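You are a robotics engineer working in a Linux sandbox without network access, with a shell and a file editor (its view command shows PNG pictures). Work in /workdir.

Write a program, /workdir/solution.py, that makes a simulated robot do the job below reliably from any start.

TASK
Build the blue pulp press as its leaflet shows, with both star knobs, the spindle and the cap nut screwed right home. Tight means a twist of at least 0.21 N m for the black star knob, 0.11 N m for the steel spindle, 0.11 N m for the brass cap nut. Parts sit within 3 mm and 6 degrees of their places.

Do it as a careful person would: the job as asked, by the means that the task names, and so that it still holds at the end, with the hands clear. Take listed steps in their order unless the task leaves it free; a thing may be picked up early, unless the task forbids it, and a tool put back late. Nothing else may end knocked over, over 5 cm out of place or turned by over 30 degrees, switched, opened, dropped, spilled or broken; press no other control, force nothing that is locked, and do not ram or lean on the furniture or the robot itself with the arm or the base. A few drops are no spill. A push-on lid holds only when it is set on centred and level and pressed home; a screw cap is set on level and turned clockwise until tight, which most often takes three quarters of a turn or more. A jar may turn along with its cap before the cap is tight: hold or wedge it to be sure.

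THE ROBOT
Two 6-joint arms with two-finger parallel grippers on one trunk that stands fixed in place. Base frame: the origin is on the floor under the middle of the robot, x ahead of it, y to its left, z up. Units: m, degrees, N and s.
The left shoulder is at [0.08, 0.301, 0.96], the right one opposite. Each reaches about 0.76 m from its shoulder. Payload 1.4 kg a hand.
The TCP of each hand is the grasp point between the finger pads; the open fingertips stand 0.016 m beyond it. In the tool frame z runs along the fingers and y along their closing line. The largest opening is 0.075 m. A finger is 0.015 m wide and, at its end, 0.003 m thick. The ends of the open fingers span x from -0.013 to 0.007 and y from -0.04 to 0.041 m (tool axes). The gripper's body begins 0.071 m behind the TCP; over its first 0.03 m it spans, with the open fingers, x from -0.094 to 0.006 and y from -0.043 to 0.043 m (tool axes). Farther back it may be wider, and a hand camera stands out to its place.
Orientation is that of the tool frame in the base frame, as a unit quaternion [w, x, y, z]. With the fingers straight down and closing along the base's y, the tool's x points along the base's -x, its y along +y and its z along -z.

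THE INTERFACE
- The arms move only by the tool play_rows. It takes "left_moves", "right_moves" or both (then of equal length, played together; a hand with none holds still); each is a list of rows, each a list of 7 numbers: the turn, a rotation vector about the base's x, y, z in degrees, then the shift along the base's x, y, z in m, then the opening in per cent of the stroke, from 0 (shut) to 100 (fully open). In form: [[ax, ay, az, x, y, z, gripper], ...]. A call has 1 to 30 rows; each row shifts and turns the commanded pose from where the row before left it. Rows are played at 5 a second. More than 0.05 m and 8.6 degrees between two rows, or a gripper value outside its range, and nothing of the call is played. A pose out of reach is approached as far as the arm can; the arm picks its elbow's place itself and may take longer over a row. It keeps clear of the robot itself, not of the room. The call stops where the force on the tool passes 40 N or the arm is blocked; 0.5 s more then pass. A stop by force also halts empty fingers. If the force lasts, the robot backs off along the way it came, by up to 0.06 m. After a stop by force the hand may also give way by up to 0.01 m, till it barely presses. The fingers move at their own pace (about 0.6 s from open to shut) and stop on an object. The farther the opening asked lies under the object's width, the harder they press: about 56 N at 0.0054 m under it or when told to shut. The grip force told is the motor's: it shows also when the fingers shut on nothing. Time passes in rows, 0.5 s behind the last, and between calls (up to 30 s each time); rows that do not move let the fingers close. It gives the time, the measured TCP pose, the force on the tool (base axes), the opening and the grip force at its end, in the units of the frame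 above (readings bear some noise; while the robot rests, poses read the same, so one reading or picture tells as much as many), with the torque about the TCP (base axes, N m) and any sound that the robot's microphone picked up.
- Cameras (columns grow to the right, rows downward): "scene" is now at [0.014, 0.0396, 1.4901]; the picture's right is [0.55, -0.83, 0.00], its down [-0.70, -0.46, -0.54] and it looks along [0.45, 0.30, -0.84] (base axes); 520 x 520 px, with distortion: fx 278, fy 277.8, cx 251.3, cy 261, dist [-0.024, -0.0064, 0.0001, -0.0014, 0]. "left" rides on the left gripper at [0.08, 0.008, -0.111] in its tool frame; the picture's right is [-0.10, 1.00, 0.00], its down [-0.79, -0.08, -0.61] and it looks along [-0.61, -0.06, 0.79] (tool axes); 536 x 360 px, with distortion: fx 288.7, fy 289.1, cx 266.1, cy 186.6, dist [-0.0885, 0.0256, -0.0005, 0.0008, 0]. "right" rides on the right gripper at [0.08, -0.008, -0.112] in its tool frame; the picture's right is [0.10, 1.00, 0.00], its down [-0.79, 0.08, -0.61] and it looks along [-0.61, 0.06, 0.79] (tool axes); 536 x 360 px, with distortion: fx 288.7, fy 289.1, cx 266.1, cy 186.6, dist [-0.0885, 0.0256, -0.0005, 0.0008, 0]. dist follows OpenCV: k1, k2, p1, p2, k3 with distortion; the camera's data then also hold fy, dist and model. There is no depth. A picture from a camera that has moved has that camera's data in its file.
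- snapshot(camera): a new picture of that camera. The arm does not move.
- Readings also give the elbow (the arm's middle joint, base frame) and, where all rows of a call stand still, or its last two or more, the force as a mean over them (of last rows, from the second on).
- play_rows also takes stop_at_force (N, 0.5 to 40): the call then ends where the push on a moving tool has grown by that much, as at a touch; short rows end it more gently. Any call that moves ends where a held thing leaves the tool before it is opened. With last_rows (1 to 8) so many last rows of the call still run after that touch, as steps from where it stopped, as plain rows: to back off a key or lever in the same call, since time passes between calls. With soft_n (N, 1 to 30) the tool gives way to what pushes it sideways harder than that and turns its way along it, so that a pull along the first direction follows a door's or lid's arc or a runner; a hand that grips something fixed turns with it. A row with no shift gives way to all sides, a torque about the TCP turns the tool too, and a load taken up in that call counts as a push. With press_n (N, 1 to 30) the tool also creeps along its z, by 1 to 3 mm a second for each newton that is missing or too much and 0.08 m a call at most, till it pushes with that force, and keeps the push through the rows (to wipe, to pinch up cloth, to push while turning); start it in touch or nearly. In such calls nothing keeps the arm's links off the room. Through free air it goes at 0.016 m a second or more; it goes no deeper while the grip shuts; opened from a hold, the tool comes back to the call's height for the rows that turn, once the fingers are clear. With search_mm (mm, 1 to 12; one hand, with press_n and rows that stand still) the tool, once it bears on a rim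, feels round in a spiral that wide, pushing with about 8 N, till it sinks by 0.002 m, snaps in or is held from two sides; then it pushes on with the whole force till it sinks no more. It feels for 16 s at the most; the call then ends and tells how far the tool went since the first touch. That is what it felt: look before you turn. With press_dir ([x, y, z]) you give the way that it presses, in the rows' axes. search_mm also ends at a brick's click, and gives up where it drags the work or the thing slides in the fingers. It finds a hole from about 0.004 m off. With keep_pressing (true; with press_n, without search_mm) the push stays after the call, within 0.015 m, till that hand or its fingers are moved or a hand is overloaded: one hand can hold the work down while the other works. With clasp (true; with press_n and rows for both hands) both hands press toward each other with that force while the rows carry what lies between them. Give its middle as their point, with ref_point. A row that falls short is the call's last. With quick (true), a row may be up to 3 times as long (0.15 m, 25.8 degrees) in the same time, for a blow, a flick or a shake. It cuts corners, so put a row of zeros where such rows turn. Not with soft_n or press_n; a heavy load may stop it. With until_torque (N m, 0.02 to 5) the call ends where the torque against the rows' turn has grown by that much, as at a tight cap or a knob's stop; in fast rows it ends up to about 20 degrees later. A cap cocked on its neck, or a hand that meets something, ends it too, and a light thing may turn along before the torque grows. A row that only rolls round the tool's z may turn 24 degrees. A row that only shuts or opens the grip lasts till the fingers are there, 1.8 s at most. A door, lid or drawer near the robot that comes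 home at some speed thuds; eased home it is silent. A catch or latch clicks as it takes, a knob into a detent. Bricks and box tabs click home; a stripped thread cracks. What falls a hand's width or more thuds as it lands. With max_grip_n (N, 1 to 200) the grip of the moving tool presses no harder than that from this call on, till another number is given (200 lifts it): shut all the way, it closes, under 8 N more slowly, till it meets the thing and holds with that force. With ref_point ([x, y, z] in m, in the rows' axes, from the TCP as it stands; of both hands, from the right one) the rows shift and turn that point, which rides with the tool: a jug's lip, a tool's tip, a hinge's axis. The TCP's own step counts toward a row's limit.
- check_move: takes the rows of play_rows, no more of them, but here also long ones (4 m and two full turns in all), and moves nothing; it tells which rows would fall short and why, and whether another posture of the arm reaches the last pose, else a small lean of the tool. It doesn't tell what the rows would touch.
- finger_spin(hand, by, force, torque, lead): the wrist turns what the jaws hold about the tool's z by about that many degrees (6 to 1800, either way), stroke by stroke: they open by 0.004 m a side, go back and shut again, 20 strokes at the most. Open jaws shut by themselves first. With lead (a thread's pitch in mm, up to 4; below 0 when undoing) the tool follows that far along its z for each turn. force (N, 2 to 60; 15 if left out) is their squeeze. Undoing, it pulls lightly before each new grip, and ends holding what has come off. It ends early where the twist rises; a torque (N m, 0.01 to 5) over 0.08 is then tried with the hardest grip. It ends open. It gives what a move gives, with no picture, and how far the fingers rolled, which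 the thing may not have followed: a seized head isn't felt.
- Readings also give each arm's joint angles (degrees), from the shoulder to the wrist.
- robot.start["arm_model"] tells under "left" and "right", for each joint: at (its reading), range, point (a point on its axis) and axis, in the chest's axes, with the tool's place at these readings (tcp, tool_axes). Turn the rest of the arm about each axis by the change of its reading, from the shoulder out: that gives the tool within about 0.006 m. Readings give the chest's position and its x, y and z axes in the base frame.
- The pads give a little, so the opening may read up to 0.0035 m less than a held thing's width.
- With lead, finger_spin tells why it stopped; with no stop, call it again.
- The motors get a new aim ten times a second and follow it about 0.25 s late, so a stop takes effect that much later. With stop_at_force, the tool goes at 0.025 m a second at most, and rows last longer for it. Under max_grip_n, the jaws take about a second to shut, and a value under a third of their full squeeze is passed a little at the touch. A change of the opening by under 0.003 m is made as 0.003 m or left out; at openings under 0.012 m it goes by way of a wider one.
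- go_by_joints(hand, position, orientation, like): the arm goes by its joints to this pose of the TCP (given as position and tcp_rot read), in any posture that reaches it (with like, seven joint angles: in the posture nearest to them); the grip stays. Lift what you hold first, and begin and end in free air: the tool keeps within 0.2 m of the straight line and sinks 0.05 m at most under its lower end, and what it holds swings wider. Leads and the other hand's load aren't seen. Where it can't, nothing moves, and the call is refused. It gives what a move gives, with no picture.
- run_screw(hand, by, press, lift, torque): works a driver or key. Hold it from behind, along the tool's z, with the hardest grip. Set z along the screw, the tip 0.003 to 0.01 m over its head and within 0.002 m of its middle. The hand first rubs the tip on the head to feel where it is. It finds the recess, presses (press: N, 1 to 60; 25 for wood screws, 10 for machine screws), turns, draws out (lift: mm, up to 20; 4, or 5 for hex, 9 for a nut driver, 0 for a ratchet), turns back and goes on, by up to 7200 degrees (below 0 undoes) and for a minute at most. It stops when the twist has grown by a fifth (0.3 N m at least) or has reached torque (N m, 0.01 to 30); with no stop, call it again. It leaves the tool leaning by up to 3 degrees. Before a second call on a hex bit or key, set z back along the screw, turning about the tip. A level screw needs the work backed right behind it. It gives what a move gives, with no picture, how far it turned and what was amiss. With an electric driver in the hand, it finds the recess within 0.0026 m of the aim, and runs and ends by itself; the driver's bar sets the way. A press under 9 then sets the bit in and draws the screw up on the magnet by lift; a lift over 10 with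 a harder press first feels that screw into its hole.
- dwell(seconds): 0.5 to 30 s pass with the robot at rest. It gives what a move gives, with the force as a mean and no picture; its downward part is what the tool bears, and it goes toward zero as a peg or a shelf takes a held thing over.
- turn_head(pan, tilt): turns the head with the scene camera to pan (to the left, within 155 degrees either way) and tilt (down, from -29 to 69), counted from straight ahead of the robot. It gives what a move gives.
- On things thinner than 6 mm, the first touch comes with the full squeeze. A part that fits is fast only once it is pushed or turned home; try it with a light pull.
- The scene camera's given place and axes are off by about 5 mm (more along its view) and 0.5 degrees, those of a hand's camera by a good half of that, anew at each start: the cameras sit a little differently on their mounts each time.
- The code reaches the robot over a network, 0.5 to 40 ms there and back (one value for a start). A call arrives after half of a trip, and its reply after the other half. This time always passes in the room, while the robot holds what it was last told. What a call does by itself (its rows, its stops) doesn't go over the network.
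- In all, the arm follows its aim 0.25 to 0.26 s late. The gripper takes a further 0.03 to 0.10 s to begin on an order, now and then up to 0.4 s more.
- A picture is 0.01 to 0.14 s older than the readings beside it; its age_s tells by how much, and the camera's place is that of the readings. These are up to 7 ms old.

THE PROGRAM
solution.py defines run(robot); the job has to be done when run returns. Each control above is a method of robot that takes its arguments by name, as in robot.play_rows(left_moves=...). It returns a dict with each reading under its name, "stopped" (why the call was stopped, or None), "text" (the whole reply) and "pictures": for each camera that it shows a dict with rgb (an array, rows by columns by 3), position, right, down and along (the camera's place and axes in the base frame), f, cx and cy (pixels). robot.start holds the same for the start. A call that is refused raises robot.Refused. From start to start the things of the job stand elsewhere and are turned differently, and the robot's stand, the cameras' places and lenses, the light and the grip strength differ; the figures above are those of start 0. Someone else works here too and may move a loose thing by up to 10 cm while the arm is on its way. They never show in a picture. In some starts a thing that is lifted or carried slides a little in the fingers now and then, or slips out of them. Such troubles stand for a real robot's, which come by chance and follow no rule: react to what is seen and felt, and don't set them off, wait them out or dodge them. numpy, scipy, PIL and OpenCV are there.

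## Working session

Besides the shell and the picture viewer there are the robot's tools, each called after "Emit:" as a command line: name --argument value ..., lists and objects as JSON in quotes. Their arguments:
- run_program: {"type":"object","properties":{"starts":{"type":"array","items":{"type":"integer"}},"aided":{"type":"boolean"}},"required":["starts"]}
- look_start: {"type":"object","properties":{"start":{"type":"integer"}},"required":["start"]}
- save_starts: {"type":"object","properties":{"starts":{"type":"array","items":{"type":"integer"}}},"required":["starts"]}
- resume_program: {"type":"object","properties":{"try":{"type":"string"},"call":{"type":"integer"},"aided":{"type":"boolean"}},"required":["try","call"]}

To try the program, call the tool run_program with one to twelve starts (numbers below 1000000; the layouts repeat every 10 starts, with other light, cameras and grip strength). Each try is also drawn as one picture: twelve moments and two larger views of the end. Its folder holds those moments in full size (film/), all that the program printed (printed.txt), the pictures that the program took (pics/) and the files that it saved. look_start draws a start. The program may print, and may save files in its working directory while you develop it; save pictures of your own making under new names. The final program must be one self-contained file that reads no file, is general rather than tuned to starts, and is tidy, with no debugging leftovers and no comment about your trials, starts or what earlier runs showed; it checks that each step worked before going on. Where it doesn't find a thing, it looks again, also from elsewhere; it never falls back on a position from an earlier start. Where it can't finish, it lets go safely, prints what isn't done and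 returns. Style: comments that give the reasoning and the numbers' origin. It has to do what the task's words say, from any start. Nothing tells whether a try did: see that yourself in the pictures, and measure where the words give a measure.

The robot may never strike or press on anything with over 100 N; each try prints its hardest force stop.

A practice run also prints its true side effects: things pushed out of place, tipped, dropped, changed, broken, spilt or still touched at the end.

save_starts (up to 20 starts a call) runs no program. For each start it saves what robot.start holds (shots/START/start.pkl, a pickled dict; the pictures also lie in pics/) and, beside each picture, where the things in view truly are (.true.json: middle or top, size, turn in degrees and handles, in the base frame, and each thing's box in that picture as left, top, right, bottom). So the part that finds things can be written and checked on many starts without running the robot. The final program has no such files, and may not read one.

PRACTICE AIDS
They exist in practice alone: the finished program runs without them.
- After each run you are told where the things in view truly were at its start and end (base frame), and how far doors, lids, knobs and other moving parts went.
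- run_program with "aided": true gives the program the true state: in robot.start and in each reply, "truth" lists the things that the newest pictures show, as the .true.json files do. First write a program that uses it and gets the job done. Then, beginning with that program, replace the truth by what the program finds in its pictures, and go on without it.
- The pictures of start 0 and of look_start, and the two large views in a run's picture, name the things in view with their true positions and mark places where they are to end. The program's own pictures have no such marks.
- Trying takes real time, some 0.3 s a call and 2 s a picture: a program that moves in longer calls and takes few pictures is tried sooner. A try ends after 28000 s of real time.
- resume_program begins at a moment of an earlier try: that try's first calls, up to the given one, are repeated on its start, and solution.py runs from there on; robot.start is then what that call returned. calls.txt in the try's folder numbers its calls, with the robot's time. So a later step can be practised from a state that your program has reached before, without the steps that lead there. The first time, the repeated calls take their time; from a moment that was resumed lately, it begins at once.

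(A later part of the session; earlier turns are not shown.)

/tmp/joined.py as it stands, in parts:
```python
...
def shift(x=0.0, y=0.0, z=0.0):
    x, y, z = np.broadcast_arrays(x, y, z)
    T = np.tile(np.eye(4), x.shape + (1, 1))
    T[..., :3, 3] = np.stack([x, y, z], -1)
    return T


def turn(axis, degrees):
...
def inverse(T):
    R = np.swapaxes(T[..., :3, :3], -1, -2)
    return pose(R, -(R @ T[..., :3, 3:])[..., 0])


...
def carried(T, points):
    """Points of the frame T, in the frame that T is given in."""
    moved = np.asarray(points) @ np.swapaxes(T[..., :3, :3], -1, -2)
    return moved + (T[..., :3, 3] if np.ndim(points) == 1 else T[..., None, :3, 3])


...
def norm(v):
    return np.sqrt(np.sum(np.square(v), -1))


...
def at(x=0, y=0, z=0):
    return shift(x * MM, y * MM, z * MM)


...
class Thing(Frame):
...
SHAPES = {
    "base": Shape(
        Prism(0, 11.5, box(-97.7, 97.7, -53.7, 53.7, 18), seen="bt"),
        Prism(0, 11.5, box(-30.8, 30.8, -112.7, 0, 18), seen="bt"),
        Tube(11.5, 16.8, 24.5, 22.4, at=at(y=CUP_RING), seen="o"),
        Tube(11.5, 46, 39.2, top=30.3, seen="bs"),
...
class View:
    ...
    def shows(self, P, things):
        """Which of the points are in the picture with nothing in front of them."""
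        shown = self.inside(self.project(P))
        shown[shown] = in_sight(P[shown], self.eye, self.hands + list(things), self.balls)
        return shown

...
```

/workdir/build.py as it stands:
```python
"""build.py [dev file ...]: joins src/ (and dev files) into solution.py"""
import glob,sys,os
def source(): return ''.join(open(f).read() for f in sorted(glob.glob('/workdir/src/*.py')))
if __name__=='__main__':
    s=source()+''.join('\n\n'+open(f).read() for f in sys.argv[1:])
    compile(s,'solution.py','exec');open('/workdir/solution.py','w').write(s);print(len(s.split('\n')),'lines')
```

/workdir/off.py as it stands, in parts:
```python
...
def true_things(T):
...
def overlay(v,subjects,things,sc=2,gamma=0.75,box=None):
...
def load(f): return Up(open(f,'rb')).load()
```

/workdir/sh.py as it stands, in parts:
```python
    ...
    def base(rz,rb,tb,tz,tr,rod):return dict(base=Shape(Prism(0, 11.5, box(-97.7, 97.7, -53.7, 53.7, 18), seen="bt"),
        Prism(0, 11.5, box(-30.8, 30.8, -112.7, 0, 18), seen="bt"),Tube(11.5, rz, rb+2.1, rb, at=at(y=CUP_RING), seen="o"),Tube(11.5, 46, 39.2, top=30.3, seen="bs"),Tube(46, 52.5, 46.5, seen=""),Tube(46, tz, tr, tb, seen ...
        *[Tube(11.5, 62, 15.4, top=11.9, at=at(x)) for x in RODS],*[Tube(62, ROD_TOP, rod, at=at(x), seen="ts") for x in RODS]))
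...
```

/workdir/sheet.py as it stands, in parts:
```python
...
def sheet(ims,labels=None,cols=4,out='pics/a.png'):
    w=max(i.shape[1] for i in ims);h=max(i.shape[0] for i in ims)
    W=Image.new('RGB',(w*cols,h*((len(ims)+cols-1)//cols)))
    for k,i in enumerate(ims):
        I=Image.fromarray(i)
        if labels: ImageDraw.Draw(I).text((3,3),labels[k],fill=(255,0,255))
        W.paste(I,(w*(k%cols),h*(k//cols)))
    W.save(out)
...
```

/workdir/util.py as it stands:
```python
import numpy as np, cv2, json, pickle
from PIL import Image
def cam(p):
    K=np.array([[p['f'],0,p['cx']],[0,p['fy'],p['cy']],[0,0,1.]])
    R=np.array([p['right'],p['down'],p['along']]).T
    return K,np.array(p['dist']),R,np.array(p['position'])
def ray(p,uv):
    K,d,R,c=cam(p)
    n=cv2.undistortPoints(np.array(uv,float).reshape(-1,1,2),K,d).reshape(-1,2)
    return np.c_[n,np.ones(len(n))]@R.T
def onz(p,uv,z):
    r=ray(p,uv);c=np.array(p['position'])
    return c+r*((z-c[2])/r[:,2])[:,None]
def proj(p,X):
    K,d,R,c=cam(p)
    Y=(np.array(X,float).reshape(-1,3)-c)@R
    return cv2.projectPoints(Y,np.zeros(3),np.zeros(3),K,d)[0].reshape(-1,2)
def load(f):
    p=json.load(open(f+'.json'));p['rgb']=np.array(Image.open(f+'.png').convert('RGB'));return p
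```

```bash
cd /workdir; cut -c1-420 runs/021_start3/dev.txt
```

```text
start 3 /workdir/runs/021_start3
check every row is in reach
check left hand would fall short: row 1 (row 1: joint 4 at its end (1 is at the shoulder); short by 0.973 m and 0.0 degrees; no clear posture reaches the last pose from here)
first miss up [-0.07 -0.13 -1.09 -0.3   0.06  0.29] down [ 0.07 -0.36  1.31  0.15  0.34  0.17] mean [ 0.   -0.25  0.11 -0.07  0.2   0.23]
second miss up [-0.09 -0.16 -0.64  0.11 -0.03  0.03] down [-0.01 -0.58  0.19 -0.22  0.11 -0.13] mean [-0.05 -0.37 -0.22 -0.06  0.04 -0.05]
free ok dt 0.7 wall 0.4 moved [ 0.08  0.09  0.02  0.    0.02 -0.08] [] w 0.075
after rebase miss up [-0.   -0.04 -0.85  0.13  0.    0.11] down [ 0.02 -0.63  1.01 -0.27  0.27  0.16] mean [ 0.01 -0.34  0.08 -0.07  0.14  0.13]
desynced miss up [ 0.79 -0.18  2.78 -3.21 -0.87 -3.02] down [-2.21 -2.95 -0.68 -5.92 -3.87 -6.02] mean [-0.71 -1.56  1.05 -4.57 -2.37 -4.52]
free2 ok dt 0.8 wall 0.5 moved [-0.01  0.08 -0.09  0.02 -0.   -0.01] [] w 0.075
after rebase miss up [ 0.53  2.27 -3.2   2.48  0.55  0.8 ] down [ 0.6   1.75 -2.37  2.8   1.03  0.64] mean [ 0.56  2.01 -2.78  2.64  0.79  0.72]
nolike ok dt 0.8 wall 0.7 moved [ 0.12  0.11  0.01 -0.01  0.02 -0.04] [] w 0.075
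after rebase miss up [ 0.07 -0.1  -0.9   0.2   0.2  -0.06] down [-0.03 -0.6   0.83 -0.01  0.25 -0.  ] mean [ 0.02 -0.35 -0.04  0.1   0.23 -0.03]
tiny ["left joints allow a turn about the tool's z of: [60.0, -20.0]"]
table 0.08 ok dt 0.8 wall 0.4 moved [ 0.06  0.   -0.21  0.2   0.02  0.06] [] w 0.075
table 0.05 ok dt 0.8 wall 0.7 moved [ 0.13 -0.1  -0.11  0.2   0.02 -0.03] [] w 0.075
table 0.03 ok dt 0.7 wall 0.4 moved [ 0.06 -0.15  0.12 -0.13 -0.04  0.02] [] w 0.075
rod 0.04 ok dt 0.8 wall 0.6 moved [-0.03 -0.02  0.44 -0.36  0.1  -0.02] [] w 0.075
rod 0.00 ok dt 0.7 wall 0.4 moved [-0.04 -0.17  0.06 -0.    0.01 -0.04] [] w 0.075
shut ok dt 0.7 wall 0.6 moved [-0.1   0.02 -0.35  0.18 -0.1   0.05] [] w 0.0006
part ok dt 0.7 wall 0.4 moved [0. 0. 0. 0. 0. 0.] [] w 0.0296
['left hand out of reach, approached as far as the arm can: row 12 (row 12: joint 4 at its end (1 is at the shoulder); short by 0.009 m and 2.0 degrees)', "left joints allow a turn about the tool's z of: [120.0, -120.0]"] [32.88 39.52 52.36 86.75 89.78 -0.28]
after limit miss up [-0.04  0.55 -3.39  6.18 -0.4   0.11] down [-0.04  1.18 -4.36  7.64  0.22  0.14] mean [-0.04  0.87 -3.87  6.91 -0.09  0.12]
limit ok dt 0.8 wall 0.5 moved [ 0.06  0.18 -0.11  0.04 -0.03 -0.05] [] w 0.0296
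after rebase miss up [ 0.01  0.31 -0.75  0.46  0.07  0.01] down [-0.07 -0.2   1.03  0.16  0.19  0.14] mean [-0.03  0.06  0.14  0.31  0.13  0.08]
```

```bash
cd /workdir && sed -n 8,30p runs/021_start3/calls.txt | cut -c1-330
```

```text
8 14.7 s play_rows
9 17.0 s play_rows
10 19.3 s play_rows
11 21.7 s play_rows
12 22.4 s go_by_joints
13 24.7 s play_rows
14 27.1 s play_rows
15 27.9 s play_rows
16 30.2 s play_rows
17 30.9 s play_rows
18 31.7 s go_by_joints
19 33.2 s play_rows
20 35.5 s play_rows
21 36.3 s go_by_joints
22 38.6 s play_rows
23 41.0 s play_rows
24 41.7 s play_rows
25 46.0 s play_rows
26 49.5 s play_rows
27 50.3 s go_by_joints
28 52.6 s play_rows
29 53.4 s go_by_joints
30 55.5 s play_rows
```

```bash
cd /workdir && grep -h stress runs/020_start3*/dev.txt | cut -c1-200; grep -n "stroke\|back\|high\|   !" runs/020_start33/dev.txt | sed -n 1,70p | cut -c1-200; cat a4.py | cut -c1-200
```

```text
   stress 1.0 turned -4.5 M [-0.31, -0.01, -0.69] F [-6.8, 5.0, 0.1] lag [0.2 0.2 0.2 0.2 1.  2.6] w 0.032
   stress 2.5 turned -4.7 M [-0.01, 0.38, -0.13] F [7.4, -1.0, 2.3] lag [-0.1 -0.1  0.5 -0.6  0.1  0.4] w 0.0317
   stress 4.0 turned -3.6 M [0.18, 0.17, 0.28] F [6.5, -3.4, 1.9] lag [-0.1  0.3 -0.3  0.2 -0.2 -0.1] w 0.032
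   stress 5.5 turned -2.5 M [0.13, 0.06, 0.23] F [6.4, -4.4, 1.1] lag [-0.1  0.2 -0.1 -0.2 -0.2 -0.7] w 0.0317
   stress 7.0 turned -1.2 M [0.1, 0.18, 0.3] F [6.4, -3.2, 2.1] lag [-0.2  0.2 -0.  -0.3 -0.2 -0.9] w 0.0317
   stress 8.5 turned -0.0 M [0.16, 0.19, 0.44] F [5.8, -5.2, 1.6] lag [-0.2  0.3 -0.2 -0.3 -0.3 -1.4] w 0.0315
   stress 10.0 turned 1.0 M [0.13, 0.03, 0.51] F [4.9, -3.8, 1.0] lag [-0.2 -0.   0.3 -0.8 -0.4 -1.9] w 0.0315
   stress 11.5 turned 2.3 M [0.13, 0.07, 0.61] F [4.8, -4.9, 1.5] lag [-0.2  0.2 -0.  -0.6 -0.4 -2.2] w 0.0315
   stress 13.0 turned 3.4 M [0.06, 0.03, 0.6] F [5.1, -3.9, 2.2] lag [-0.2  0.2 -0.  -0.7 -0.4 -2.7] w 0.0315
   stress 14.5 turned 4.6 M [0.09, 0.0, 0.7] F [4.6, -4.5, 1.5] lag [-0.2  0.   0.4 -1.1 -0.6 -3. ] w 0.0315
   stress 16.0 turned 6.1 M [0.08, 0.04, 0.75] F [4.9, -4.3, 0.8] lag [-0.3  0.   0.4 -1.1 -0.6 -3.1] w 0.0315
208:[497] strokes knob 0.48 0 50 120.00 127.50
213:   ! play_rows stopped in row 3 (left hand): the torque grew by the amount asked; the commanded pose is now the measured one [] None [([0.0, 0.01, 0.09], [4.4, -5.5, 4.6])]
214:[519] stroke 0 False True -4.80 [  -1.1   -0.1 -120.     4.5    7.6   -5.2] 0.0323 0.0074
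215:[521] back [ 1.   0.3  0.8 -1.2 -3.4 -3. ]
217:[523] high [  0.    0.  111.1   0.1  -0.1   7.4]
218:[526] stroke 1 True False 60.53 [0.7 0.7 1.9 1.2 3.4 0.5] 0.0323 0.0074
219:[528] back [0.9 0.7 1.2 0.9 4.4 0.1]
221:[535] stroke 2 False False 124.21 [ 0.9 -0.2  1.7  2.3  7.3 -0.5] 0.0326 0.0071
222:[537] back [0.6 0.5 0.7 0.6 2.2 5. ]
223:   ! play_rows stopped in row 24 (left hand): the torque grew by the amount asked; the commanded pose is now the measured one [] None [([0.09, -0.15, -0.1], [4.9, -1.9, 3.1])]
224:[539] stroke 3 False True 104.14 [  0.5  -0.8 -22.8   5.8   7.4   3.6] 0.0328 0.0067
225:[541] back [ 0.8 -0.2 -4.2 -3.2 -1.9  4.1]
227:[543] high [  -0.    -0.  -172.     0.1    0.     6.4]
229:[551] stroke 4 True False 66.87 [ 0.8 -1.3 -2.3  0.7 -0.8  3.5] 0.0319 0.0064
230:[553] back [ 2.2  0.5 -2.8 -0.3  3.9 -0.5]
232:[560] stroke 5 False False 130.61 [-0.7 -1.5 -3.4 -0.8 -2.8 -6.7] 0.0319 0.0062
233:[563] back [ 1.9  0.9 -2.4  0.1  2.4 -4.1]
234:   ! play_rows stopped in row 4 (left hand): the torque grew by the amount asked; the commanded pose is now the measured one [] None [([-0.09, -0.04, -0.1], [-3.5, 6.5, -1.2])]
235:[565] stroke 6 False True 2.22 [   1.5   -2.1 -127.7    8.1   11.7   -4.3] 0.0319 0.0057
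236:[567] back [ 0.   1.7 -1.5 -2.1 -0.8 -1.2]
238:[569] high [ 0.   0.  -8.8  0.2 -0.1  5.9]
239:[572] stroke 7 True False 60.00 [ 1.3  1.7 -1.6 -0.3  0.1 -1.8] 0.0317 0.0059
240:[574] back [ 0.   1.2 -1.1 -1.8 -1.1 -3.4]
241:[576] stroke 8 False False 126.97 [ 1.4 -0.8 -2.   0.5  1.8 -1.6] 0.0319 0.0057
242:[578] back [-0.1  0.8 -0.7 -2.4  0.5 -1.8]
243:   ! play_rows stopped in row 4 (left hand): the torque grew by the amount asked; the commanded pose is now the measured one [] None [([-0.05, -0.01, -0.07], [-3.5, 6.7, -2.2])]
244:[580] stroke 9 False True 2.95 [   1.5   -0.3 -125.4    6.3    9.3   -1.9] 0.0321 0.0052
245:[582] back [-0.4  0.1 -0.4 -0.6 -1.6 -1.4]
247:[584] high [  0.    0.  160.8   0.4  -0.6   5.1]
249:[592] stroke 10 True False 61.28 [  1.4   2.   -2.1   1.9  -3.  -14.3] 0.0310 0.0051
250:[594] back [-0.3  0.2 -0.1  0.1  0.9  0.8]
251:   ! play_rows stopped in row 4 (left hand): the torque grew by the amount asked; the commanded pose is now the measured one [] None [([-0.03, -0.06, -0.1], [-4.1, 5.6, -1.9])]
252:[596] stroke 11 False True 3.59 [   0.5    0.3 -124.3    8.     8.5    0.7] 0.0319 0.0048
253:[598] back [ 0.5 -0.4  0.2 -2.1  0.6 -0.6]
255:[600] high [  0.    0.  102.1   0.4  -0.2   4.9]
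256:   ! play_rows stopped in row 13 (left hand): the torque grew by the amount asked; the commanded pose is now the measured one [] None [([0.24, 0.11, -0.09], [-1.8, 4.5, -2.2])]
257:[602] stroke 12 True True 14.42 [  0.1   0.8 -45.8   1.9   5.1  -0.4] 0.0317 0.0049
258:[604] back [ 0.3 -0.5  0.6  1.3  0.4  0.3]
260:[606] high [  0.    0.  104.9   0.2  -0.    4.8]
261:[609] stroke 13 True False 58.69 [ 0.4  0.5 -0.9  1.1 -0.4  0.5] 0.0321 0.0048
262:[611] back [ 0.3 -0.3  0.1  0.8  0.1  0.6]
263:   ! play_rows stopped in row 5 (left hand): the torque grew by the amount asked; the commanded pose is now the measured one [] None [([0.01, -0.02, -0.11], [-4.4, 5.7, -0.7])]
264:[613] stroke 14 False True 4.97 [  -0.3   -1.9 -122.5    8.5   11.     0.7] 0.0328 0.0046
265:[615] back [-0.3  1.4 -0.9  0.1 -0.7 -0.4]
267:[617] high [ 0.   0.  41.1  0.2  0.   4.7]
268:   ! play_rows stopped in row 10 (left hand): the torque grew by the amount asked; the commanded pose is now the measured one [] None [([0.13, -0.06, -0.07], [-4.3, 5.7, -1.5])]
269:[619] stroke 15 True True 7.85 [  0.8   1.7 -53.4   0.5   5.6  -1. ] 0.0319 0.0047
270:[621] back [ 0.1 -0.5  0.5 -0.4  1.2 -0.9]
272:[623] high [ 0.   0.  33.5  0.2 -0.   4.6]
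273:[626] stroke 16 True False 59.07 [ 0.3  1.  -0.6  0.7 -0.2 -1.6] 0.0315 0.0046
274:[628] back [ 0.  -0.2  0.3  0.1 -0.9 -0.6]
275:   ! play_rows stopped in row 4 (left hand): the torque grew by the amount asked; the commanded pose is now the measured one [] None [([-0.04, -0.06, -0.12], [-5.3, 6.6, -1.7])]
276:[630] stroke 17 False True 2.69 [   0.3   -0.7 -125.     6.9   10.    -0.6] 0.0319 0.0044
277:[632] back [-0.5  0.4 -0.3  1.1 -1.3  3.5]
279:[634] high [  0.    0.  -33.    0.2   0.2   4.5]
280:[637] stroke 18 True False 59.31 [ 0.7  1.2 -0.9  0.7  0.2  2.5] 0.0317 0.0045
281:[639] back [-0.3 -0.  -0.  -0.3 -1.  -0.9]
283:[641] high [  -0.    -0.  -106.6   -0.1    0.7    4.2]
284:   ! play_rows stopped in row 4 (left hand): the torque grew by the amount asked; the commanded pose is now the measured one [] None [([-0.04, -0.1, -0.09], [-4.7, 6.4, -1.8])]
285:[643] stroke 19 False True 3.05 [   1.3   -0.5 -124.5    6.2   10.2   -0.8] 0.0319 0.0042
286:[645] back [-0.1 -0.2  0.   0.5 -1.5  0.1]
288:[647] high [  -0.    -0.  -103.2   -0.2    0.8    4.1]
289:   ! play_rows stopped in row 8 (left hand): the torque grew by the amount asked; the commanded pose is now the measured one [] None [([0.12, 0.15, -0.06], [-2.6, 4.0, 0.6])]
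290:[649] stroke 20 True True 6.92 [  0.    0.3 -53.3   0.7   6.7   0.7] 0.0317 0.0041
291:[651] back [ 0.6 -0.5  0.  -1.1  0.6 -0.1]
293:[653] high [  -0.    -0.  -101.3   -0.     0.4    4.2]
294:   ! play_rows stopped in row 8 (left hand): the torque grew by the amount asked; the commanded pose is now the measured one [] None [([0.18, 0.0, -0.03], [-3.4, 5.4, -4.7])]
295:[655] stroke 21 True True 5.79 [  0.2   0.3 -54.3   0.2   5.8   0.5] 0.0321 0.0042
296:[657] back [ 0.3 -0.2  0.2  0.5 -0.6  0.2]
298:[659] high [  -0.    -0.  -102.5    0.1    0.2    4.2]
from off import *
import re
for s,I in ((37,[581,614,639,666,676]),(32,[832,835,938,940,958]),(30,[11,240,1442,1490]),(34,[727,982]),(38,[618,684])):
    d=load('runs/020_start%d/calls.pkl'%s)
    for i in I:
        n,k,r=d['calls'][i];print(s,i,[l for l in r['text'].split('\n') if 'reach' in l or 'stopped' in l],len(list(k.values())[0]))
print(r['text'][:1500]);print(r.keys())
```

```bash
cd /workdir && for s in 30 31 32 33 34 35 36 37 38 39; do echo $s $(grep -h "spindle #" runs/020_start$s/dev.txt | head -9 | awk '{print $1 $3 "=" $4}' | tr '\n' ' '); done; cat sheet.py; ls runs/*/log.pkl | tr '\n' ' '; du -sh runs
```

```text
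30 [42]#1=3.01 [46]#2=5.39 [48]#3=4.55 [66]#4=27.25 [70]#5=9.48 [72]#6=0.0000 [77]#7=2.78 [82]#8=7.55 [1980]#254=78.05
31 [46]#1=19.83 [48]#2=4.62 [53]#3=9.50 [57]#4=6.01 [60]#5=1.51 [65]#6=9.02 [1451]#177=14.25 [1458]#178=18.73 [1463]#179=13.05
32 [45]#1=2.92 [49]#2=3.89 [54]#3=0.95 [59]#4=11.67
33 [43]#1=8.66 [48]#2=16.64 [54]#3=2.12 [59]#4=13.63 [61]#5=4.86 [66]#6=9.02
34 [59]#1=30.68 [64]#2=13.59 [68]#3=6.21 [73]#4=18.47
35 [43]#1=21.66 [47]#2=15.13 [52]#3=2.52 [58]#4=10.60
36 [43]#1=29.45 [46]#2=3.43 [50]#3=8.28 [55]#4=8.01 [1740]#232=13.39 [1747]#233=10.51 [1754]#234=4.40 [1760]#235=25.01 [1765]#236=12.96
37 [44]#1=7.24 [48]#2=5.76 [53]#3=2.83 [57]#4=4.92 [62]#5=-1.23 [82]#6=29.87 [86]#7=12.93 [91]#8=1.51 [95]#9=10.72
38 [43]#1=3.32 [48]#2=24.35 [53]#3=11.09 [56]#4=2.90 [60]#5=12.81
39 [39]#1=2.80 [43]#2=8.45 [47]#3=8.97
import pickle,sys
from util import *
from PIL import ImageDraw
def sheet(ims,labels=None,cols=4,out='pics/a.png'):
    w=max(i.shape[1] for i in ims);h=max(i.shape[0] for i in ims)
    W=Image.new('RGB',(w*cols,h*((len(ims)+cols-1)//cols)))
    for k,i in enumerate(ims):
        I=Image.fromarray(i)
        if labels: ImageDraw.Draw(I).text((3,3),labels[k],fill=(255,0,255))
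        W.paste(I,(w*(k%cols),h*(k//cols)))
    W.save(out)
def crop(im,c,half,scale,flip=True):
    hx,hy=(half,half) if np.isscalar(half) else half
    s=-scale if flip else scale
    M=np.array([[s,0,hx*scale-s*c[0]],[0,s,hy*scale-s*c[1]]],float)
    return cv2.warpAffine(im,M,(int(2*hx*scale),int(2*hy*scale)),flags=cv2.INTER_CUBIC)
runs/004_start0/log.pkl runs/005_start0/log.pkl runs/005_start5/log.pkl runs/006_start1/log.pkl runs/007_start4/log.pkl runs/010_start0/log.pkl runs/010_start1/log.pkl runs/010_start2/log.pkl runs/010_start3/log.pkl runs/010_start4/log.pkl runs/010_start5/log.pkl runs/010_start6/log.pkl runs/010_start9/log.pkl runs/011_start10/log.pkl runs/011_start12/log.pkl runs/011_start17/log.pkl runs/011_start18/log.pkl runs/011_start19/log.pkl runs/014_start10/log.pkl runs/014_start17/log.pkl runs/019_start20/log.pkl runs/019_start21/log.pkl runs/019_start22/log.pkl runs/019_start23/log.pkl runs/019_start24/log.pkl runs/019_start25/log.pkl runs/019_start26/log.pkl runs/019_start27/log.pkl runs/019_start28/log.pkl runs/019_start29/log.pkl runs/020_start30/log.pkl runs/020_start31/log.pkl runs/020_start32/log.pkl runs/020_start33/log.pkl runs/020_start34/log.pkl runs/020_start35/log.pkl runs/020_start36/log.pkl runs/020_start37/log.pkl runs/020_start38/log.pkl runs/020_start39/log.pkl 3.4G	runs
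```

```bash
cd /workdir && cat > spd.py <<'E'
"""spindle data set: per try the survey, its views, the close views and the true pose"""
from off import *
def true_in(s,T,name):
    b=[t for t in T if t['name'].endswith('base')][0];t=[t for t in T if t['name'].endswith(name)][0]
    TB=shift(*b['centre'][:2],.74)@turn('z',b['yaw']+0.)@at(y=29.5)
    return s.base.T@inverse(TB)@true_things([t])[0].T,t
def get(d):
    L=load(d+'/log.pkl');s=L['s'];T,t=true_in(s,L['truth'],'spindle');close=[]
    for f in sorted(glob.glob(d+'/my/[0-9]*.pkl'))[:14]:
        N=load(f)
        if N['kind']=='spindle': close.append(N)
    return s,L['V'],close,T,t
DIRS=sorted(glob.glob('runs/019_*')+glob.glob('runs/020_*'))
if __name__=='__main__':
    ims=[];lab=[]
    for d in DIRS:
        s,V,close,T,t=get(d);c=carried(T,[0,0,.043]);sp=Thing('spindle',SHAPES['spindle'],T)
        known=[x for x in s.things if x.name!='spindle']
        A=[v for v in V+[v for N in close for v in N['views']] if v.shows(c[None],known)[0]]
        A.sort(key=lambda v:norm(v.eye-c));f=[x for x in s.things if x.name=='spindle']
        print(d,t['centre'],t['yaw'],t['tilt'],len(close),[round(norm(v.eye-c),2) for v in A[:6]],[ (round(norm(carried(x.T,[0,0,.043])-c)*1e3,1),round(float(x.T[:3,2]@T[:3,2]),2)) for x in f])
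        ims.append(overlay(A[0],[],known,2,.8,(c,72)));lab.append(d[-2:]+' %.2f'%norm(A[0].eye-c))
    sheet(ims,lab,5)
E
python3 spd.py
```

```text
runs/019_start20 [0.571, 0.36, 0.755] 88.0 90 0 [np.float64(0.43), np.float64(0.45), np.float64(0.46), np.float64(0.46), np.float64(0.5), np.float64(0.51)] [(np.float64(10.7), -0.99)]
runs/019_start21 [0.615, -0.276, 0.755] 53.0 90 0 [np.float64(0.37), np.float64(0.44), np.float64(0.45), np.float64(0.47), np.float64(0.52), np.float64(0.53)] [(np.float64(1.6), -1.0)]
runs/019_start22 [0.74, -0.087, 0.754] 140.0 90 0 [np.float64(0.45), np.float64(0.49), np.float64(0.5), np.float64(0.51), np.float64(0.52), np.float64(0.53)] [(np.float64(18.0), -0.13)]
runs/019_start23 [0.522, -0.238, 0.762] 27.0 90 0 [np.float64(0.34), np.float64(0.36), np.float64(0.41), np.float64(0.43), np.float64(0.45), np.float64(0.47)] [(np.float64(9.7), 0.02)]
runs/019_start24 [0.628, -0.234, 0.755] 86.0 90 0 [np.float64(0.42), np.float64(0.42), np.float64(0.47), np.float64(0.47), np.float64(0.48), np.float64(0.55)] [(np.float64(6.0), -1.0)]
runs/019_start25 [0.63, -0.213, 0.755] -85.0 90 0 [np.float64(0.42), np.float64(0.43), np.float64(0.44), np.float64(0.45), np.float64(0.56), np.float64(0.57)] [(np.float64(4.0), -1.0)]
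runs/019_start26 [0.635, -0.06, 0.755] 172.0 90 0 [np.float64(0.38), np.float64(0.39), np.float64(0.41), np.float64(0.42), np.float64(0.48), np.float64(0.5)] [(np.float64(2.2), 0.13)]
runs/019_start27 [0.608, -0.123, 0.755] -104.0 90 0 [np.float64(0.38), np.float64(0.4), np.float64(0.4), np.float64(0.41), np.float64(0.46), np.float64(0.49)] [(np.float64(8.7), 0.99)]
runs/019_start28 [0.661, -0.271, 0.755] -5.0 90 0 [np.float64(0.37), np.float64(0.38), np.float64(0.43), np.float64(0.45), np.float64(0.46), np.float64(0.47)] [(np.float64(3.4), -1.0)]
runs/019_start29 [0.551, 0.193, 0.754] -105.0 90 0 [np.float64(0.34), np.float64(0.35), np.float64(0.38), np.float64(0.42), np.float64(0.43), np.float64(0.43)] [(np.float64(1.6), 0.01)]
runs/020_start30 [0.571, 0.36, 0.755] 88.0 90 8 [np.float64(0.35), np.float64(0.36), np.float64(0.37), np.float64(0.37), np.float64(0.38), np.float64(0.38)] [(np.float64(1.8), 1.0)]
runs/020_start31 [0.615, -0.276, 0.755] 53.0 90 6 [np.float64(0.41), np.float64(0.42), np.float64(0.42), np.float64(0.45), np.float64(0.45), np.float64(0.47)] [(np.float64(2.0), 1.0)]
runs/020_start32 [0.74, -0.087, 0.754] 140.0 90 4 [np.float64(0.43), np.float64(0.43), np.float64(0.47), np.float64(0.47), np.float64(0.49), np.float64(0.51)] [(np.float64(175.4), -0.71)]
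runs/020_start33 [0.522, -0.238, 0.762] 27.0 90 6 [np.float64(0.34), np.float64(0.35), np.float64(0.36), np.float64(0.37), np.float64(0.38), np.float64(0.41)] [(np.float64(415.4), 0.84)]
runs/020_start34 [0.628, -0.234, 0.755] 86.0 90 4 [np.float64(0.36), np.float64(0.37), np.float64(0.38), np.float64(0.4), np.float64(0.41), np.float64(0.43)] [(np.float64(3.2), 1.0)]
runs/020_start35 [0.63, -0.213, 0.755] -85.0 90 4 [np.float64(0.36), np.float64(0.36), np.float64(0.38), np.float64(0.4), np.float64(0.41), np.float64(0.41)] [(np.float64(3.3), 1.0)]
runs/020_start36 [0.635, -0.06, 0.755] 172.0 90 4 [np.float64(0.38), np.float64(0.38), np.float64(0.39), np.float64(0.4), np.float64(0.4), np.float64(0.41)] [(np.float64(1.9), 0.05)]
runs/020_start37 [0.608, -0.123, 0.755] -104.0 90 10 [np.float64(0.36), np.float64(0.37), np.float64(0.39), np.float64(0.39), np.float64(0.4), np.float64(0.4)] [(np.float64(2.2), 1.0)]
runs/020_start38 [0.661, -0.271, 0.755] -5.0 90 5 [np.float64(0.38), np.float64(0.42), np.float64(0.43), np.float64(0.44), np.float64(0.45), np.float64(0.46)] [(np.float64(75.4), 0.98)]
runs/020_start39 [0.551, 0.193, 0.754] -105.0 90 3 [np.float64(0.36), np.float64(0.37), np.float64(0.37), np.float64(0.38), np.float64(0.4), np.float64(0.4)] [(np.float64(69.8), -0.79)]
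```

View /workdir/pics/a.png

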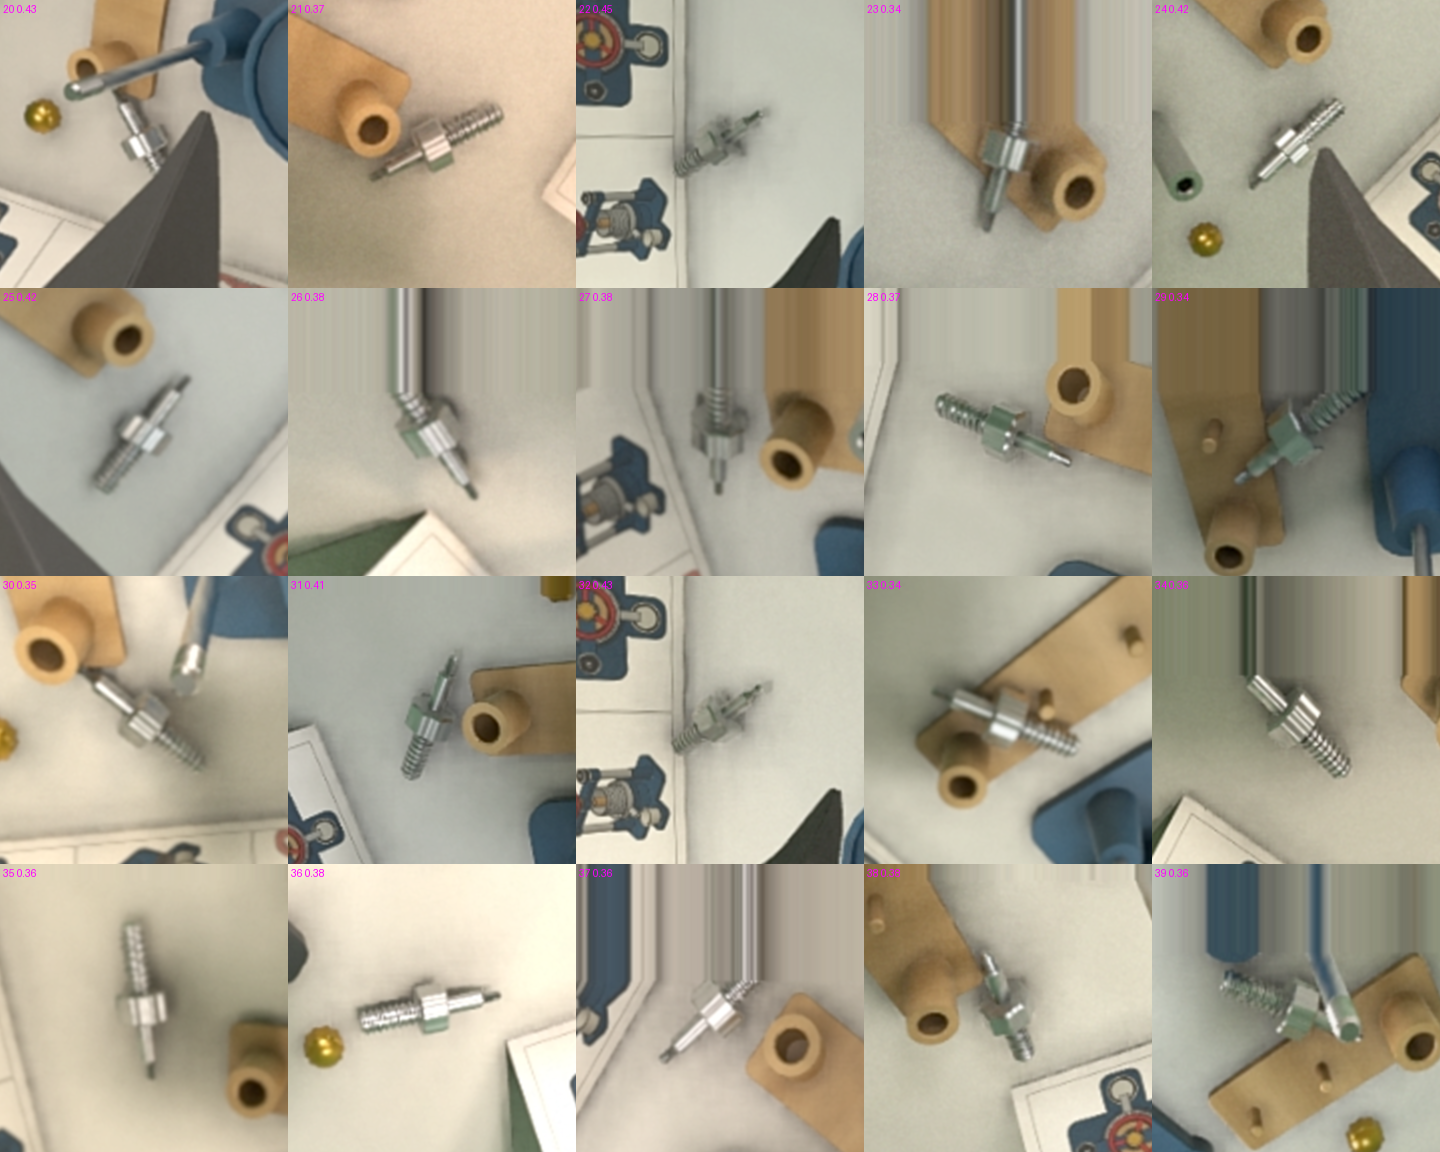

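```bash
cd /workdir && awk '/checkpoint knob/{n++} n>=2' runs/020_start30/dev.txt | grep -v "   trim" | cut -c1-170 | head -60
```

```text
== checkpoint knob 1968 t 3731.7 wall 9315 cpu 283 MB 431
[1968] staging 0.38 0.39 0.60
[1968] plan spindle 0.71 0 -70 180.00 180.00 False
[1972] eye #253 0.0396
[1972] mishap the spindle is not where it was
[1980] spindle #254 78.05
[1980] again #255 True
[1980] staging 0.0000 0.38 0.58
[1980] plan spindle 0.69 0 105 0.0000 0.0000 False
[1982] eye #256 0.54
[1984] eye #257 0.49
[1994] grip [-0.   0.3 -0.7 -1.4 -0.6 -2.8] 0.0282
[1996] hold #258 0.55 inhand [-1.9  0.   5.2] 106.70
[2009] plan spindle 0.57 0 60 0.0000 195.00 True
[2011] eye #259 0.46
[2013] eye #260 0.49
[2020] grip [ 0.4  0.5 -0.8 -0.1  0.2  1.2] 0.0285
[2022] hold #261 0.44 inhand [-0.6 -0.3  8.7] 58.00
[2030] sight #262 0.77 0.39 inhand [-1.3 -0.1 10.6] 58.30
[2041] sight #263 0.77 0.43 inhand [-1.1  0.2 10.2] 58.20
[2041] miss [-0.6 -1.1  0.   1.3 -2.  -1.8] 0.68
[2050] sight #264 0.78 0.51 inhand [0.1 0.2 9. ] 60.20
[2050] miss [-2.4 -2.6  1.3  3.4 -1.9 -0. ] 0.76
[2065] sight #265 0.80 0.49 inhand [0.4 0.2 8.4] 60.40
[2065] miss [-3.6 -2.2  2.6  0.8 -0.8 -1. ] 1.74
[2066] depth 0.0073 [  4.3  -4.7 167.    1.9  -0.1 -29.7]
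[2072] seat [  5.4  -4.3 167.    1.3  -0.3 -25.4]
[2077] sight #266 0.81 0.20
[2077] set spindle [-0.56  0.35  2.57] 0.86 -167.17 0.20
[2077] mishap the spindle is not seen in its place
[2090] spindle #267 14.22
[2097] spindle #268 17.83
[2103] spindle #269 19.88
[2103] again #270 True
[2103] staging 0.0000 0.22 0.51
[2103] plan spindle 0.26 0 -90 187.50 180.00 False
[2105] eye #271 0.0757
[2105] mishap the spindle is not where it was
[2118] spindle #272 1.25
[2122] spindle #273 9.62
[2129] spindle #274 16.05
   ! play_rows stopped in row 5 (left hand): the force on the tool passed its limit at 40 N (the readings are from after the stop); the commanded pose is now the measured
[2137] mishap the left arm stopped in row 5 (left hand): the force on the tool passed its limit at 40 N (the readings are from after the stop); the commanded pose is now 
[2148] spindle #275 8.40
[2153] spindle #276 39.16
   ! play_rows stopped in row 16 (left hand): the force on the tool passed its limit at 40 N (the readings are from after the stop); the commanded pose is now the measure
[2154] mishap the left arm stopped in row 16 (left hand): the force on the tool passed its limit at 40 N (the readings are from after the stop); the commanded pose is now
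[2166] spindle #277 23.35
[2171] spindle #278 32.88
[2178] spindle #279 10.01
[2184] spindle #280 10.37
   ! play_rows stopped in row 7 (left hand): the force on the tool passed its limit at 40 N (the readings are from after the stop); the commanded pose is now the measured
[2188] mishap the left arm stopped in row 7 (left hand): the force on the tool passed its limit at 40 N (the readings are from after the stop); the commanded pose is now 
[2195] spindle #281 4.56
[2202] spindle #282 5.65
[2208] spindle #283 24.20
[2212] spindle #284 18.32
[2212] again #285 True
[2212] mishap no hand gets at the spindle
[2213] mishap no hand gets at the spindle
```

```bash
cd /workdir && cat > v3.py <<'E'
"""v3.py run id...: raw and overlay side by side"""
import sys
from off import *
a=sys.argv[1:];d=glob.glob('runs/'+a[0])[0];ims=[];lab=[];H=int(os.environ.get('H',90));sc=int(os.environ.get('S',2))
for k in a[1:]:
    n=int(k.split(':')[0]);N=load(d+'/my/%03d.pkl'%n);t=N['subjects'][-1]
    for i,v in enumerate(N['views']):
        if ':' in k and int(k.split(':')[1])!=i:continue
        c=carried(t.T,t.shape.centre)
        for S in ([],N['subjects']):
            ims.append(overlay(v,S,N['things'],sc,0.8,(c,H)));lab.append('%d:%d %s %.0f'%(n,i,N['kind'],norm(v.eye-c)*1e3))
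sheet(ims,lab,int(os.environ.get('C',4)))
E
H=95 python3 v3.py 020_start30 254:0 257 261 265 266:0 266:1
```

```text
(no output)
```

View /workdir/pics/a.png

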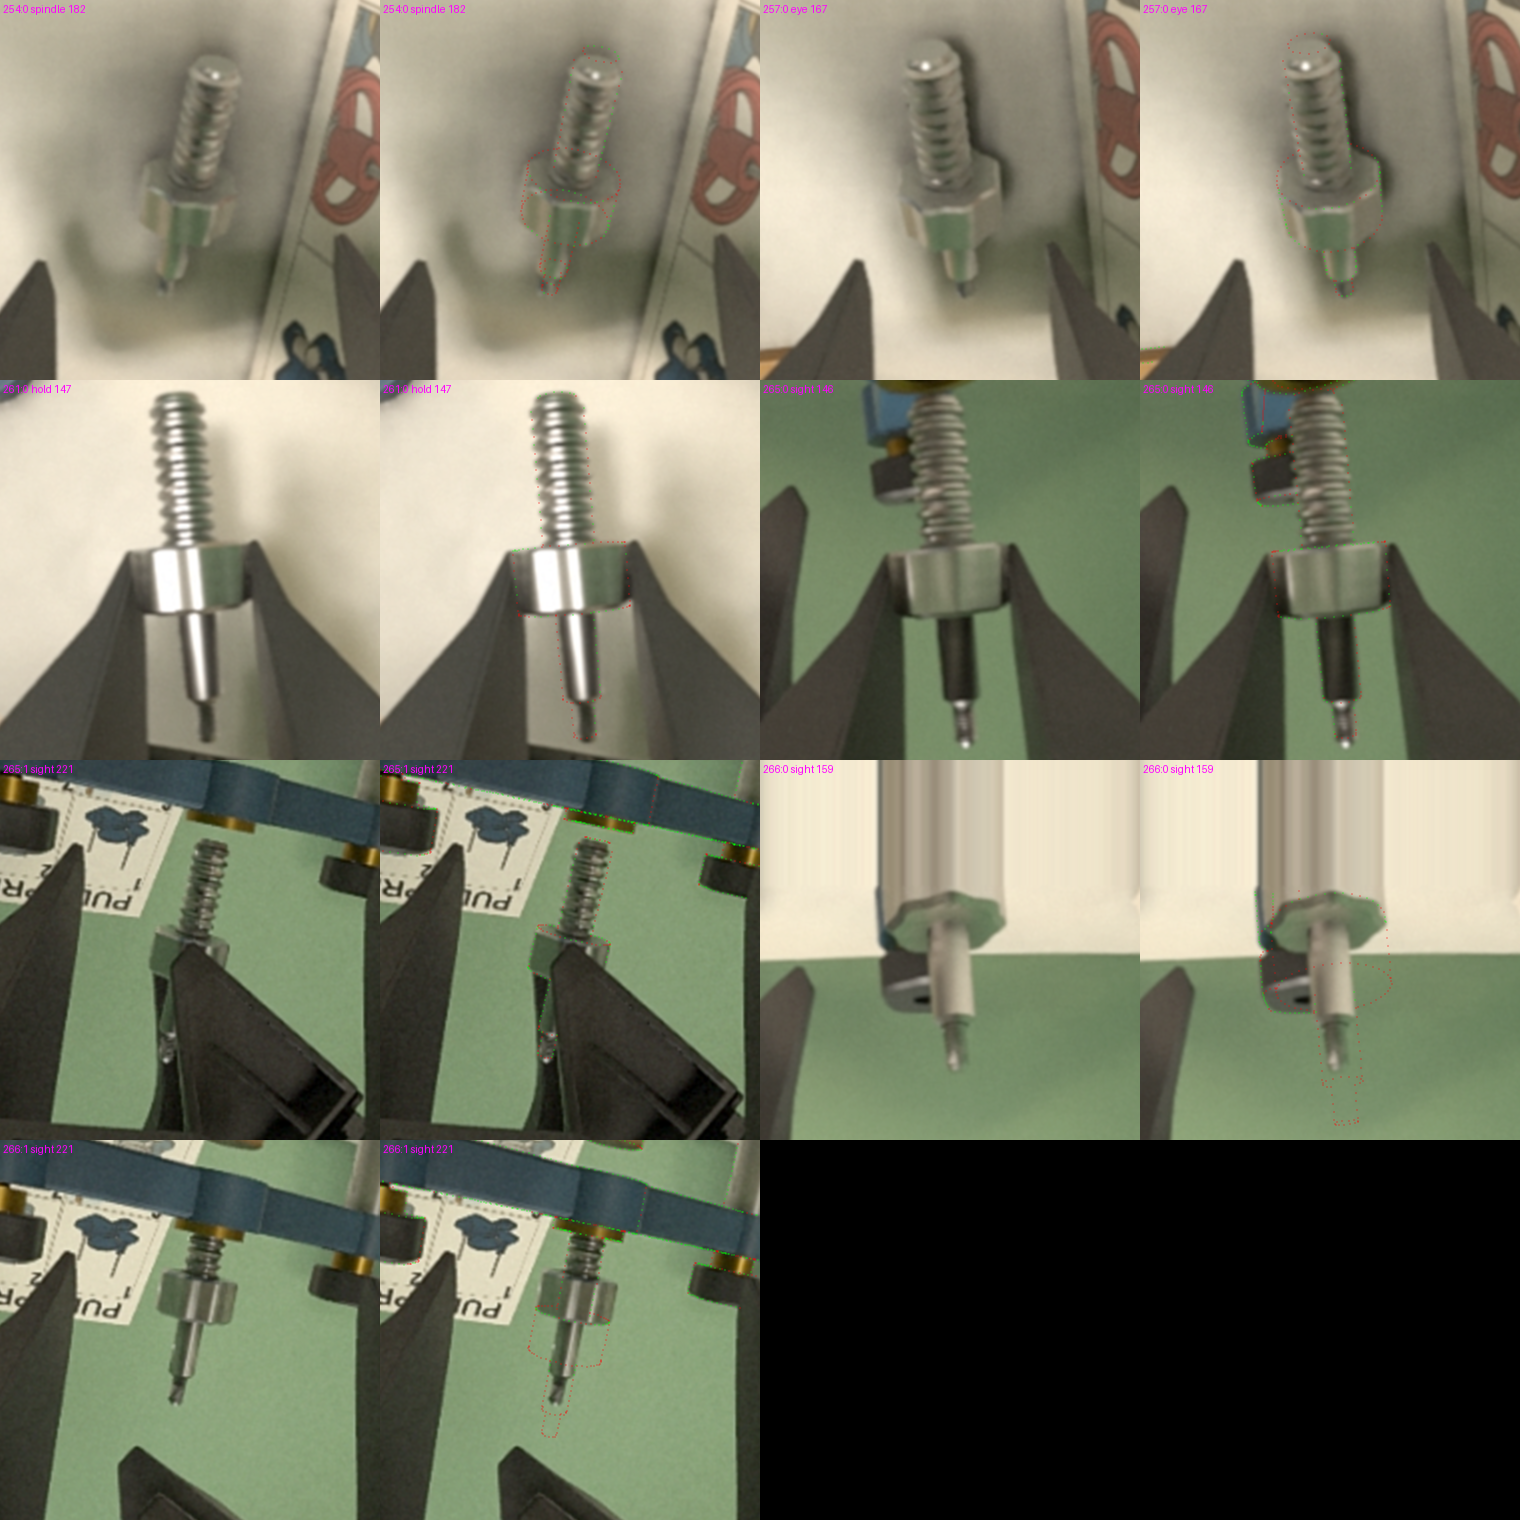

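```bash
cd /workdir && cat rk.py; cat mock.py | cut -c1-240; cat runs/020_start32/printed.txt | head -5; grep -v "   trim" runs/020_start30/dev.txt | sed -n 10,50p | cut -c1-200
```

```text
from mock import *
def prep(n,name):
    s=job(n);os.environ['N']='none';hosts={'base':s.base}
    for nm,part in PARTS.items():
        if nm==name:break
        for t,pl in zip(s.named(nm),part.seats):t.attach(s.base);t.T=hosts[part.host].T@pl;hosts[nm]=t
    return s,s.named(name)[0]
if __name__=='__main__':
  for n,name in((2,'spindle'),(9,'wheel')):
    s,thing=prep(n,name) if 0 else (lambda s:(s,s.named(name)[0]))(job(n));print(s.holds(thing,thing.T).max());centre=carried(thing.T,thing.shape.centre)
    arm=min(s.arms,key=lambda a:norm(shoulder(a.side)-centre));N=300000;draw=lambda a,b:s.dice.uniform(a,b,N)
    pull=unit((shoulder(arm.side)-centre)*[1,1,0]);A=np.c_[draw(-50,50),draw(30,85),draw(-115,115)]
    T=turn('z',bearing(-pull)+A[:,0])@turn('y',-A[:,1])@DOWN@turn('z',A[:,2]);r=thing.shape.radius
    tip=np.c_[centre[0]+draw(-r,r),centre[1]+draw(-r,r),draw(s.table+.003,top(thing))];T[:,:3,3]=tip-.016*T[:,:3,2]
    ok=(arm.leeway(arm.joints(T))>0)&(arm.leeway(arm.joints(shift(z=.02)@T))>0);T,A,tip=T[ok],A[ok],tip[ok];B=finger_balls(0.)[:30]
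    def depth(T):return (thing.shape.distance(carried(inverse(thing.T)@T,B[:,:3]).reshape(-1,3)).reshape(len(T),-1)-B[:,3]).min(1)
    print(name,len(T));ok=depth(T)>.0015;T,A,tip=T[ok],A[ok],tip[ok];bite=-depth(shift(*pull*.012)@T);ok=bite>.001;T,A,tip,bite=T[ok],A[ok],tip[ok],bite[ok];print(len(T))
    c=s.clearance(arm,arm.joints(T),finger_balls(0.),[thing],True);ok=c>.004;print(ok.sum())
    for i in np.argsort(-bite*ok)[:8]:print(A[i].round(),((tip[i]-centre)@np.array([-pull,np.cross(UP,-pull),UP]).T*1e3).round(),round(bite[i]*1e3,1),round(c[i]*1e3),arm.joints(T[i]).round())
"""mock.py layout...: runs the job on a kinematic stand-in (no pictures, no contacts)"""
from off import *
import solution as S, traceback
LAY=pickle.load(open('/workdir/lays.pkl','rb'))
class Stop(Exception):pass
class Mock:
    class Refused(Exception):pass
    def __init__(s,n):
        s.start=pickle.load(open(f'/workdir/shots/{n}/start.pkl','rb'));s.r=dict(s.start,stopped=None);s.t=0;s.calls=0;s.pics=0
        s.cmd={};s.q={}
        for k,side in SIDES.items():
            w,x,y,z=s.start[k+'_tcp_rot'];s.cmd[k]=pose(Rotation.from_quat([x,y,z,w]).as_matrix(),s.start[k+'_position']);s.q[k]=joints_for(side,s.cmd[k])
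    def snapshot(s,camera): s.pics+=1;return s.start
    def play_rows(s,**k):
        s.calls+=1;s.r=dict(s.r,stopped=None)
        for nm,side in SIDES.items():
            rows=k.get(nm+'_moves') or []
            assert len(rows)<=30
            for row in rows:
                row=np.array(row);assert norm(row[:3])<=8.6 and norm(row[3:6])<=.05 and 0<=row[6]<=100
                s.cmd[nm]=nudged(s.cmd[nm],row[:6]);a=joints_for(side,s.cmd[nm])
                f=np.array([.45,.3+2.4*norm((s.cmd[nm][:3,3]-shoulder(side))[:2]),1,.8,.85,.8]);s.q[nm]=np.clip(s.q[nm],a-f,a+f);s.t+=.2
            if rows:
                s.t+=.5;T=tool_pose(side,s.q[nm]);x,y,z,w=Rotation.from_matrix(T[:3,:3]).as_quat()
                s.r[nm+'_tcp_rot']=[w,x,y,z];s.r[nm+'_position']=T[:3,3];s.r[nm+'_grip_width']=max(row[6]*.00075,s.width)if row[6]==0 else row[6]*.00075
                if k.get('until_torque',0)>.125:s.r['stopped']='torque'
        return s.r
def fake_fit(views,subjects,things,freedom,*a): return {t:1 for t in subjects},{t:100 for t in subjects},{}
S.fit=fake_fit;S.hunt=lambda *a:None;S.slopes=lambda r:None
S.print=lambda *a:None
class J(Job):
    def note(s,kind,*a):
        if kind in os.environ.get('K','plan,staging,strokes,mishap').split(','): print(kind[:3],*[round(x,2) if isinstance(x,float) else x for x in a if not isinstance(x,(View,Thing))],end=' | ')
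    def recover(s,seat):
        if s.setbacks>1:raise Mishap('x') if s.setbacks<0 else Stop()
        Job.recover(s,seat)
    def surround(s,arm,thing,grasp,*a): s.robot.width=grasp.width-.001;return Job.surround(s,arm,thing,grasp,*a)
    def mount(s,thing,seat):
        if thing.name in os.environ.get('N',thing.name).split(','):
            try:return Job.mount(s,thing,seat)
            except (Mishap,Stop) as e:
                print('FAIL',thing.name)
                for a in s.arms:a.held=None
            s.setbacks=0
        thing.attach(s.base);thing.T=seat.T
def job(n):
    R=Mock(n);s=J(R);s.base=Thing('base',SHAPES['base'],LAY[n]['base']);s.things=[s.base]+[Thing(a,SHAPES[a],T) for a,T in LAY[n]['things']];s.table=s.base.T[2,3]
    for a in s.arms:
        T=shift(*shoulder(a.side));a.stand=a.usual_stand=nudged(T,np.array([0,-1.1,0,0,0,0]))@inverse(T);a.renew();s.park(a)
    s.stake_out();return s
if __name__=='__main__':
  for n in map(int,sys.argv[1:]):
    s=job(n);t0=time.time();print('layout',n)
    try:s.build();s.finish()
    except Exception:traceback.print_exc()
    print('  t',round(s.robot.t),'calls',s.robot.calls,'pics',s.robot.pics,'cpu',round(time.time()-t0))
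The cup is not where it was; trying again
The fingers missed the knob; trying again
The knob is not where it was; trying again
The knob is nowhere to be seen; trying again
The knob is nowhere to be seen; trying again
[38] spot basket 0.67 0.11 0.12 0.12
[38] spot disc 0.93 0.25 0.21 0.14
[38] spot cup 0.65 0.13 0.0647 0.15
[38] spot pillar 0.66 0.78 0.10 0.15
[38] spot pillar 0.66 0.10 0.15 0.0883
[42] spindle #1 3.01
[46] spindle #2 5.39
[48] spindle #3 4.55
[66] spindle #4 27.25
[70] spindle #5 9.48
[72] spindle #6 0.0000
[77] spindle #7 2.78
[82] spindle #8 7.55
== checkpoint survey 82 t 273.3 wall 510 cpu 104 MB 431
[('base', [0.413, 0.386, 0.737]), ('leaflet', [0.624, 0.434, 0.737]), ('yoke', [0.395, 0.178, 0.737]), ('holder', [0.524, 0.27, 0.737]), ('ram', [0.296, 0.585, 0.737]), ('wheel', [0.527, 0.068, 0.737]
[82] plan cup 0.91 0 25 180.00 90.00 True
[85] eye #9 0.83
[87] eye #10 0.83
[102] grip [ -3.5  -2.6 -12.2 -10.3  18.    4.8] 0.0390
[102] mishap the fingers missed the cup
[106] spot cup 0.85 0.20 0.15 0.0748
[106] again #11 True
[106] plan cup 0.86 0 -25 15.00 292.50 True
[108] eye #12 0.88
[110] eye #13 0.83
[125] grip [-4.9  6.7  0.8 -8.9 18.2 15.9] 0.0022
[125] mishap the fingers missed the cup
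[129] spot cup 0.78 0.23 0.11 0.0400
[129] again #14 True
[129] plan cup 0.77 0 -20 15.00 300.00 True
[131] eye #15 0.85
[133] eye #16 0.79
[147] grip [-5.5  1.4  1.5 -5.4 33.3 11.1] 0.0061
[147] mishap the fingers missed the cup
[151] spot cup 0.83 0.14 0.21 0.0921
[151] again #17 True
[151] plan cup 0.82 0 -20 0.0000 300.00 True
[153] eye #18 0.85
[155] eye #19 0.88
[170] grip [ -6.8   0.6   0.5 -13.6  19.1   5.9] 0.0093
[170] mishap the fingers missed the cup
```

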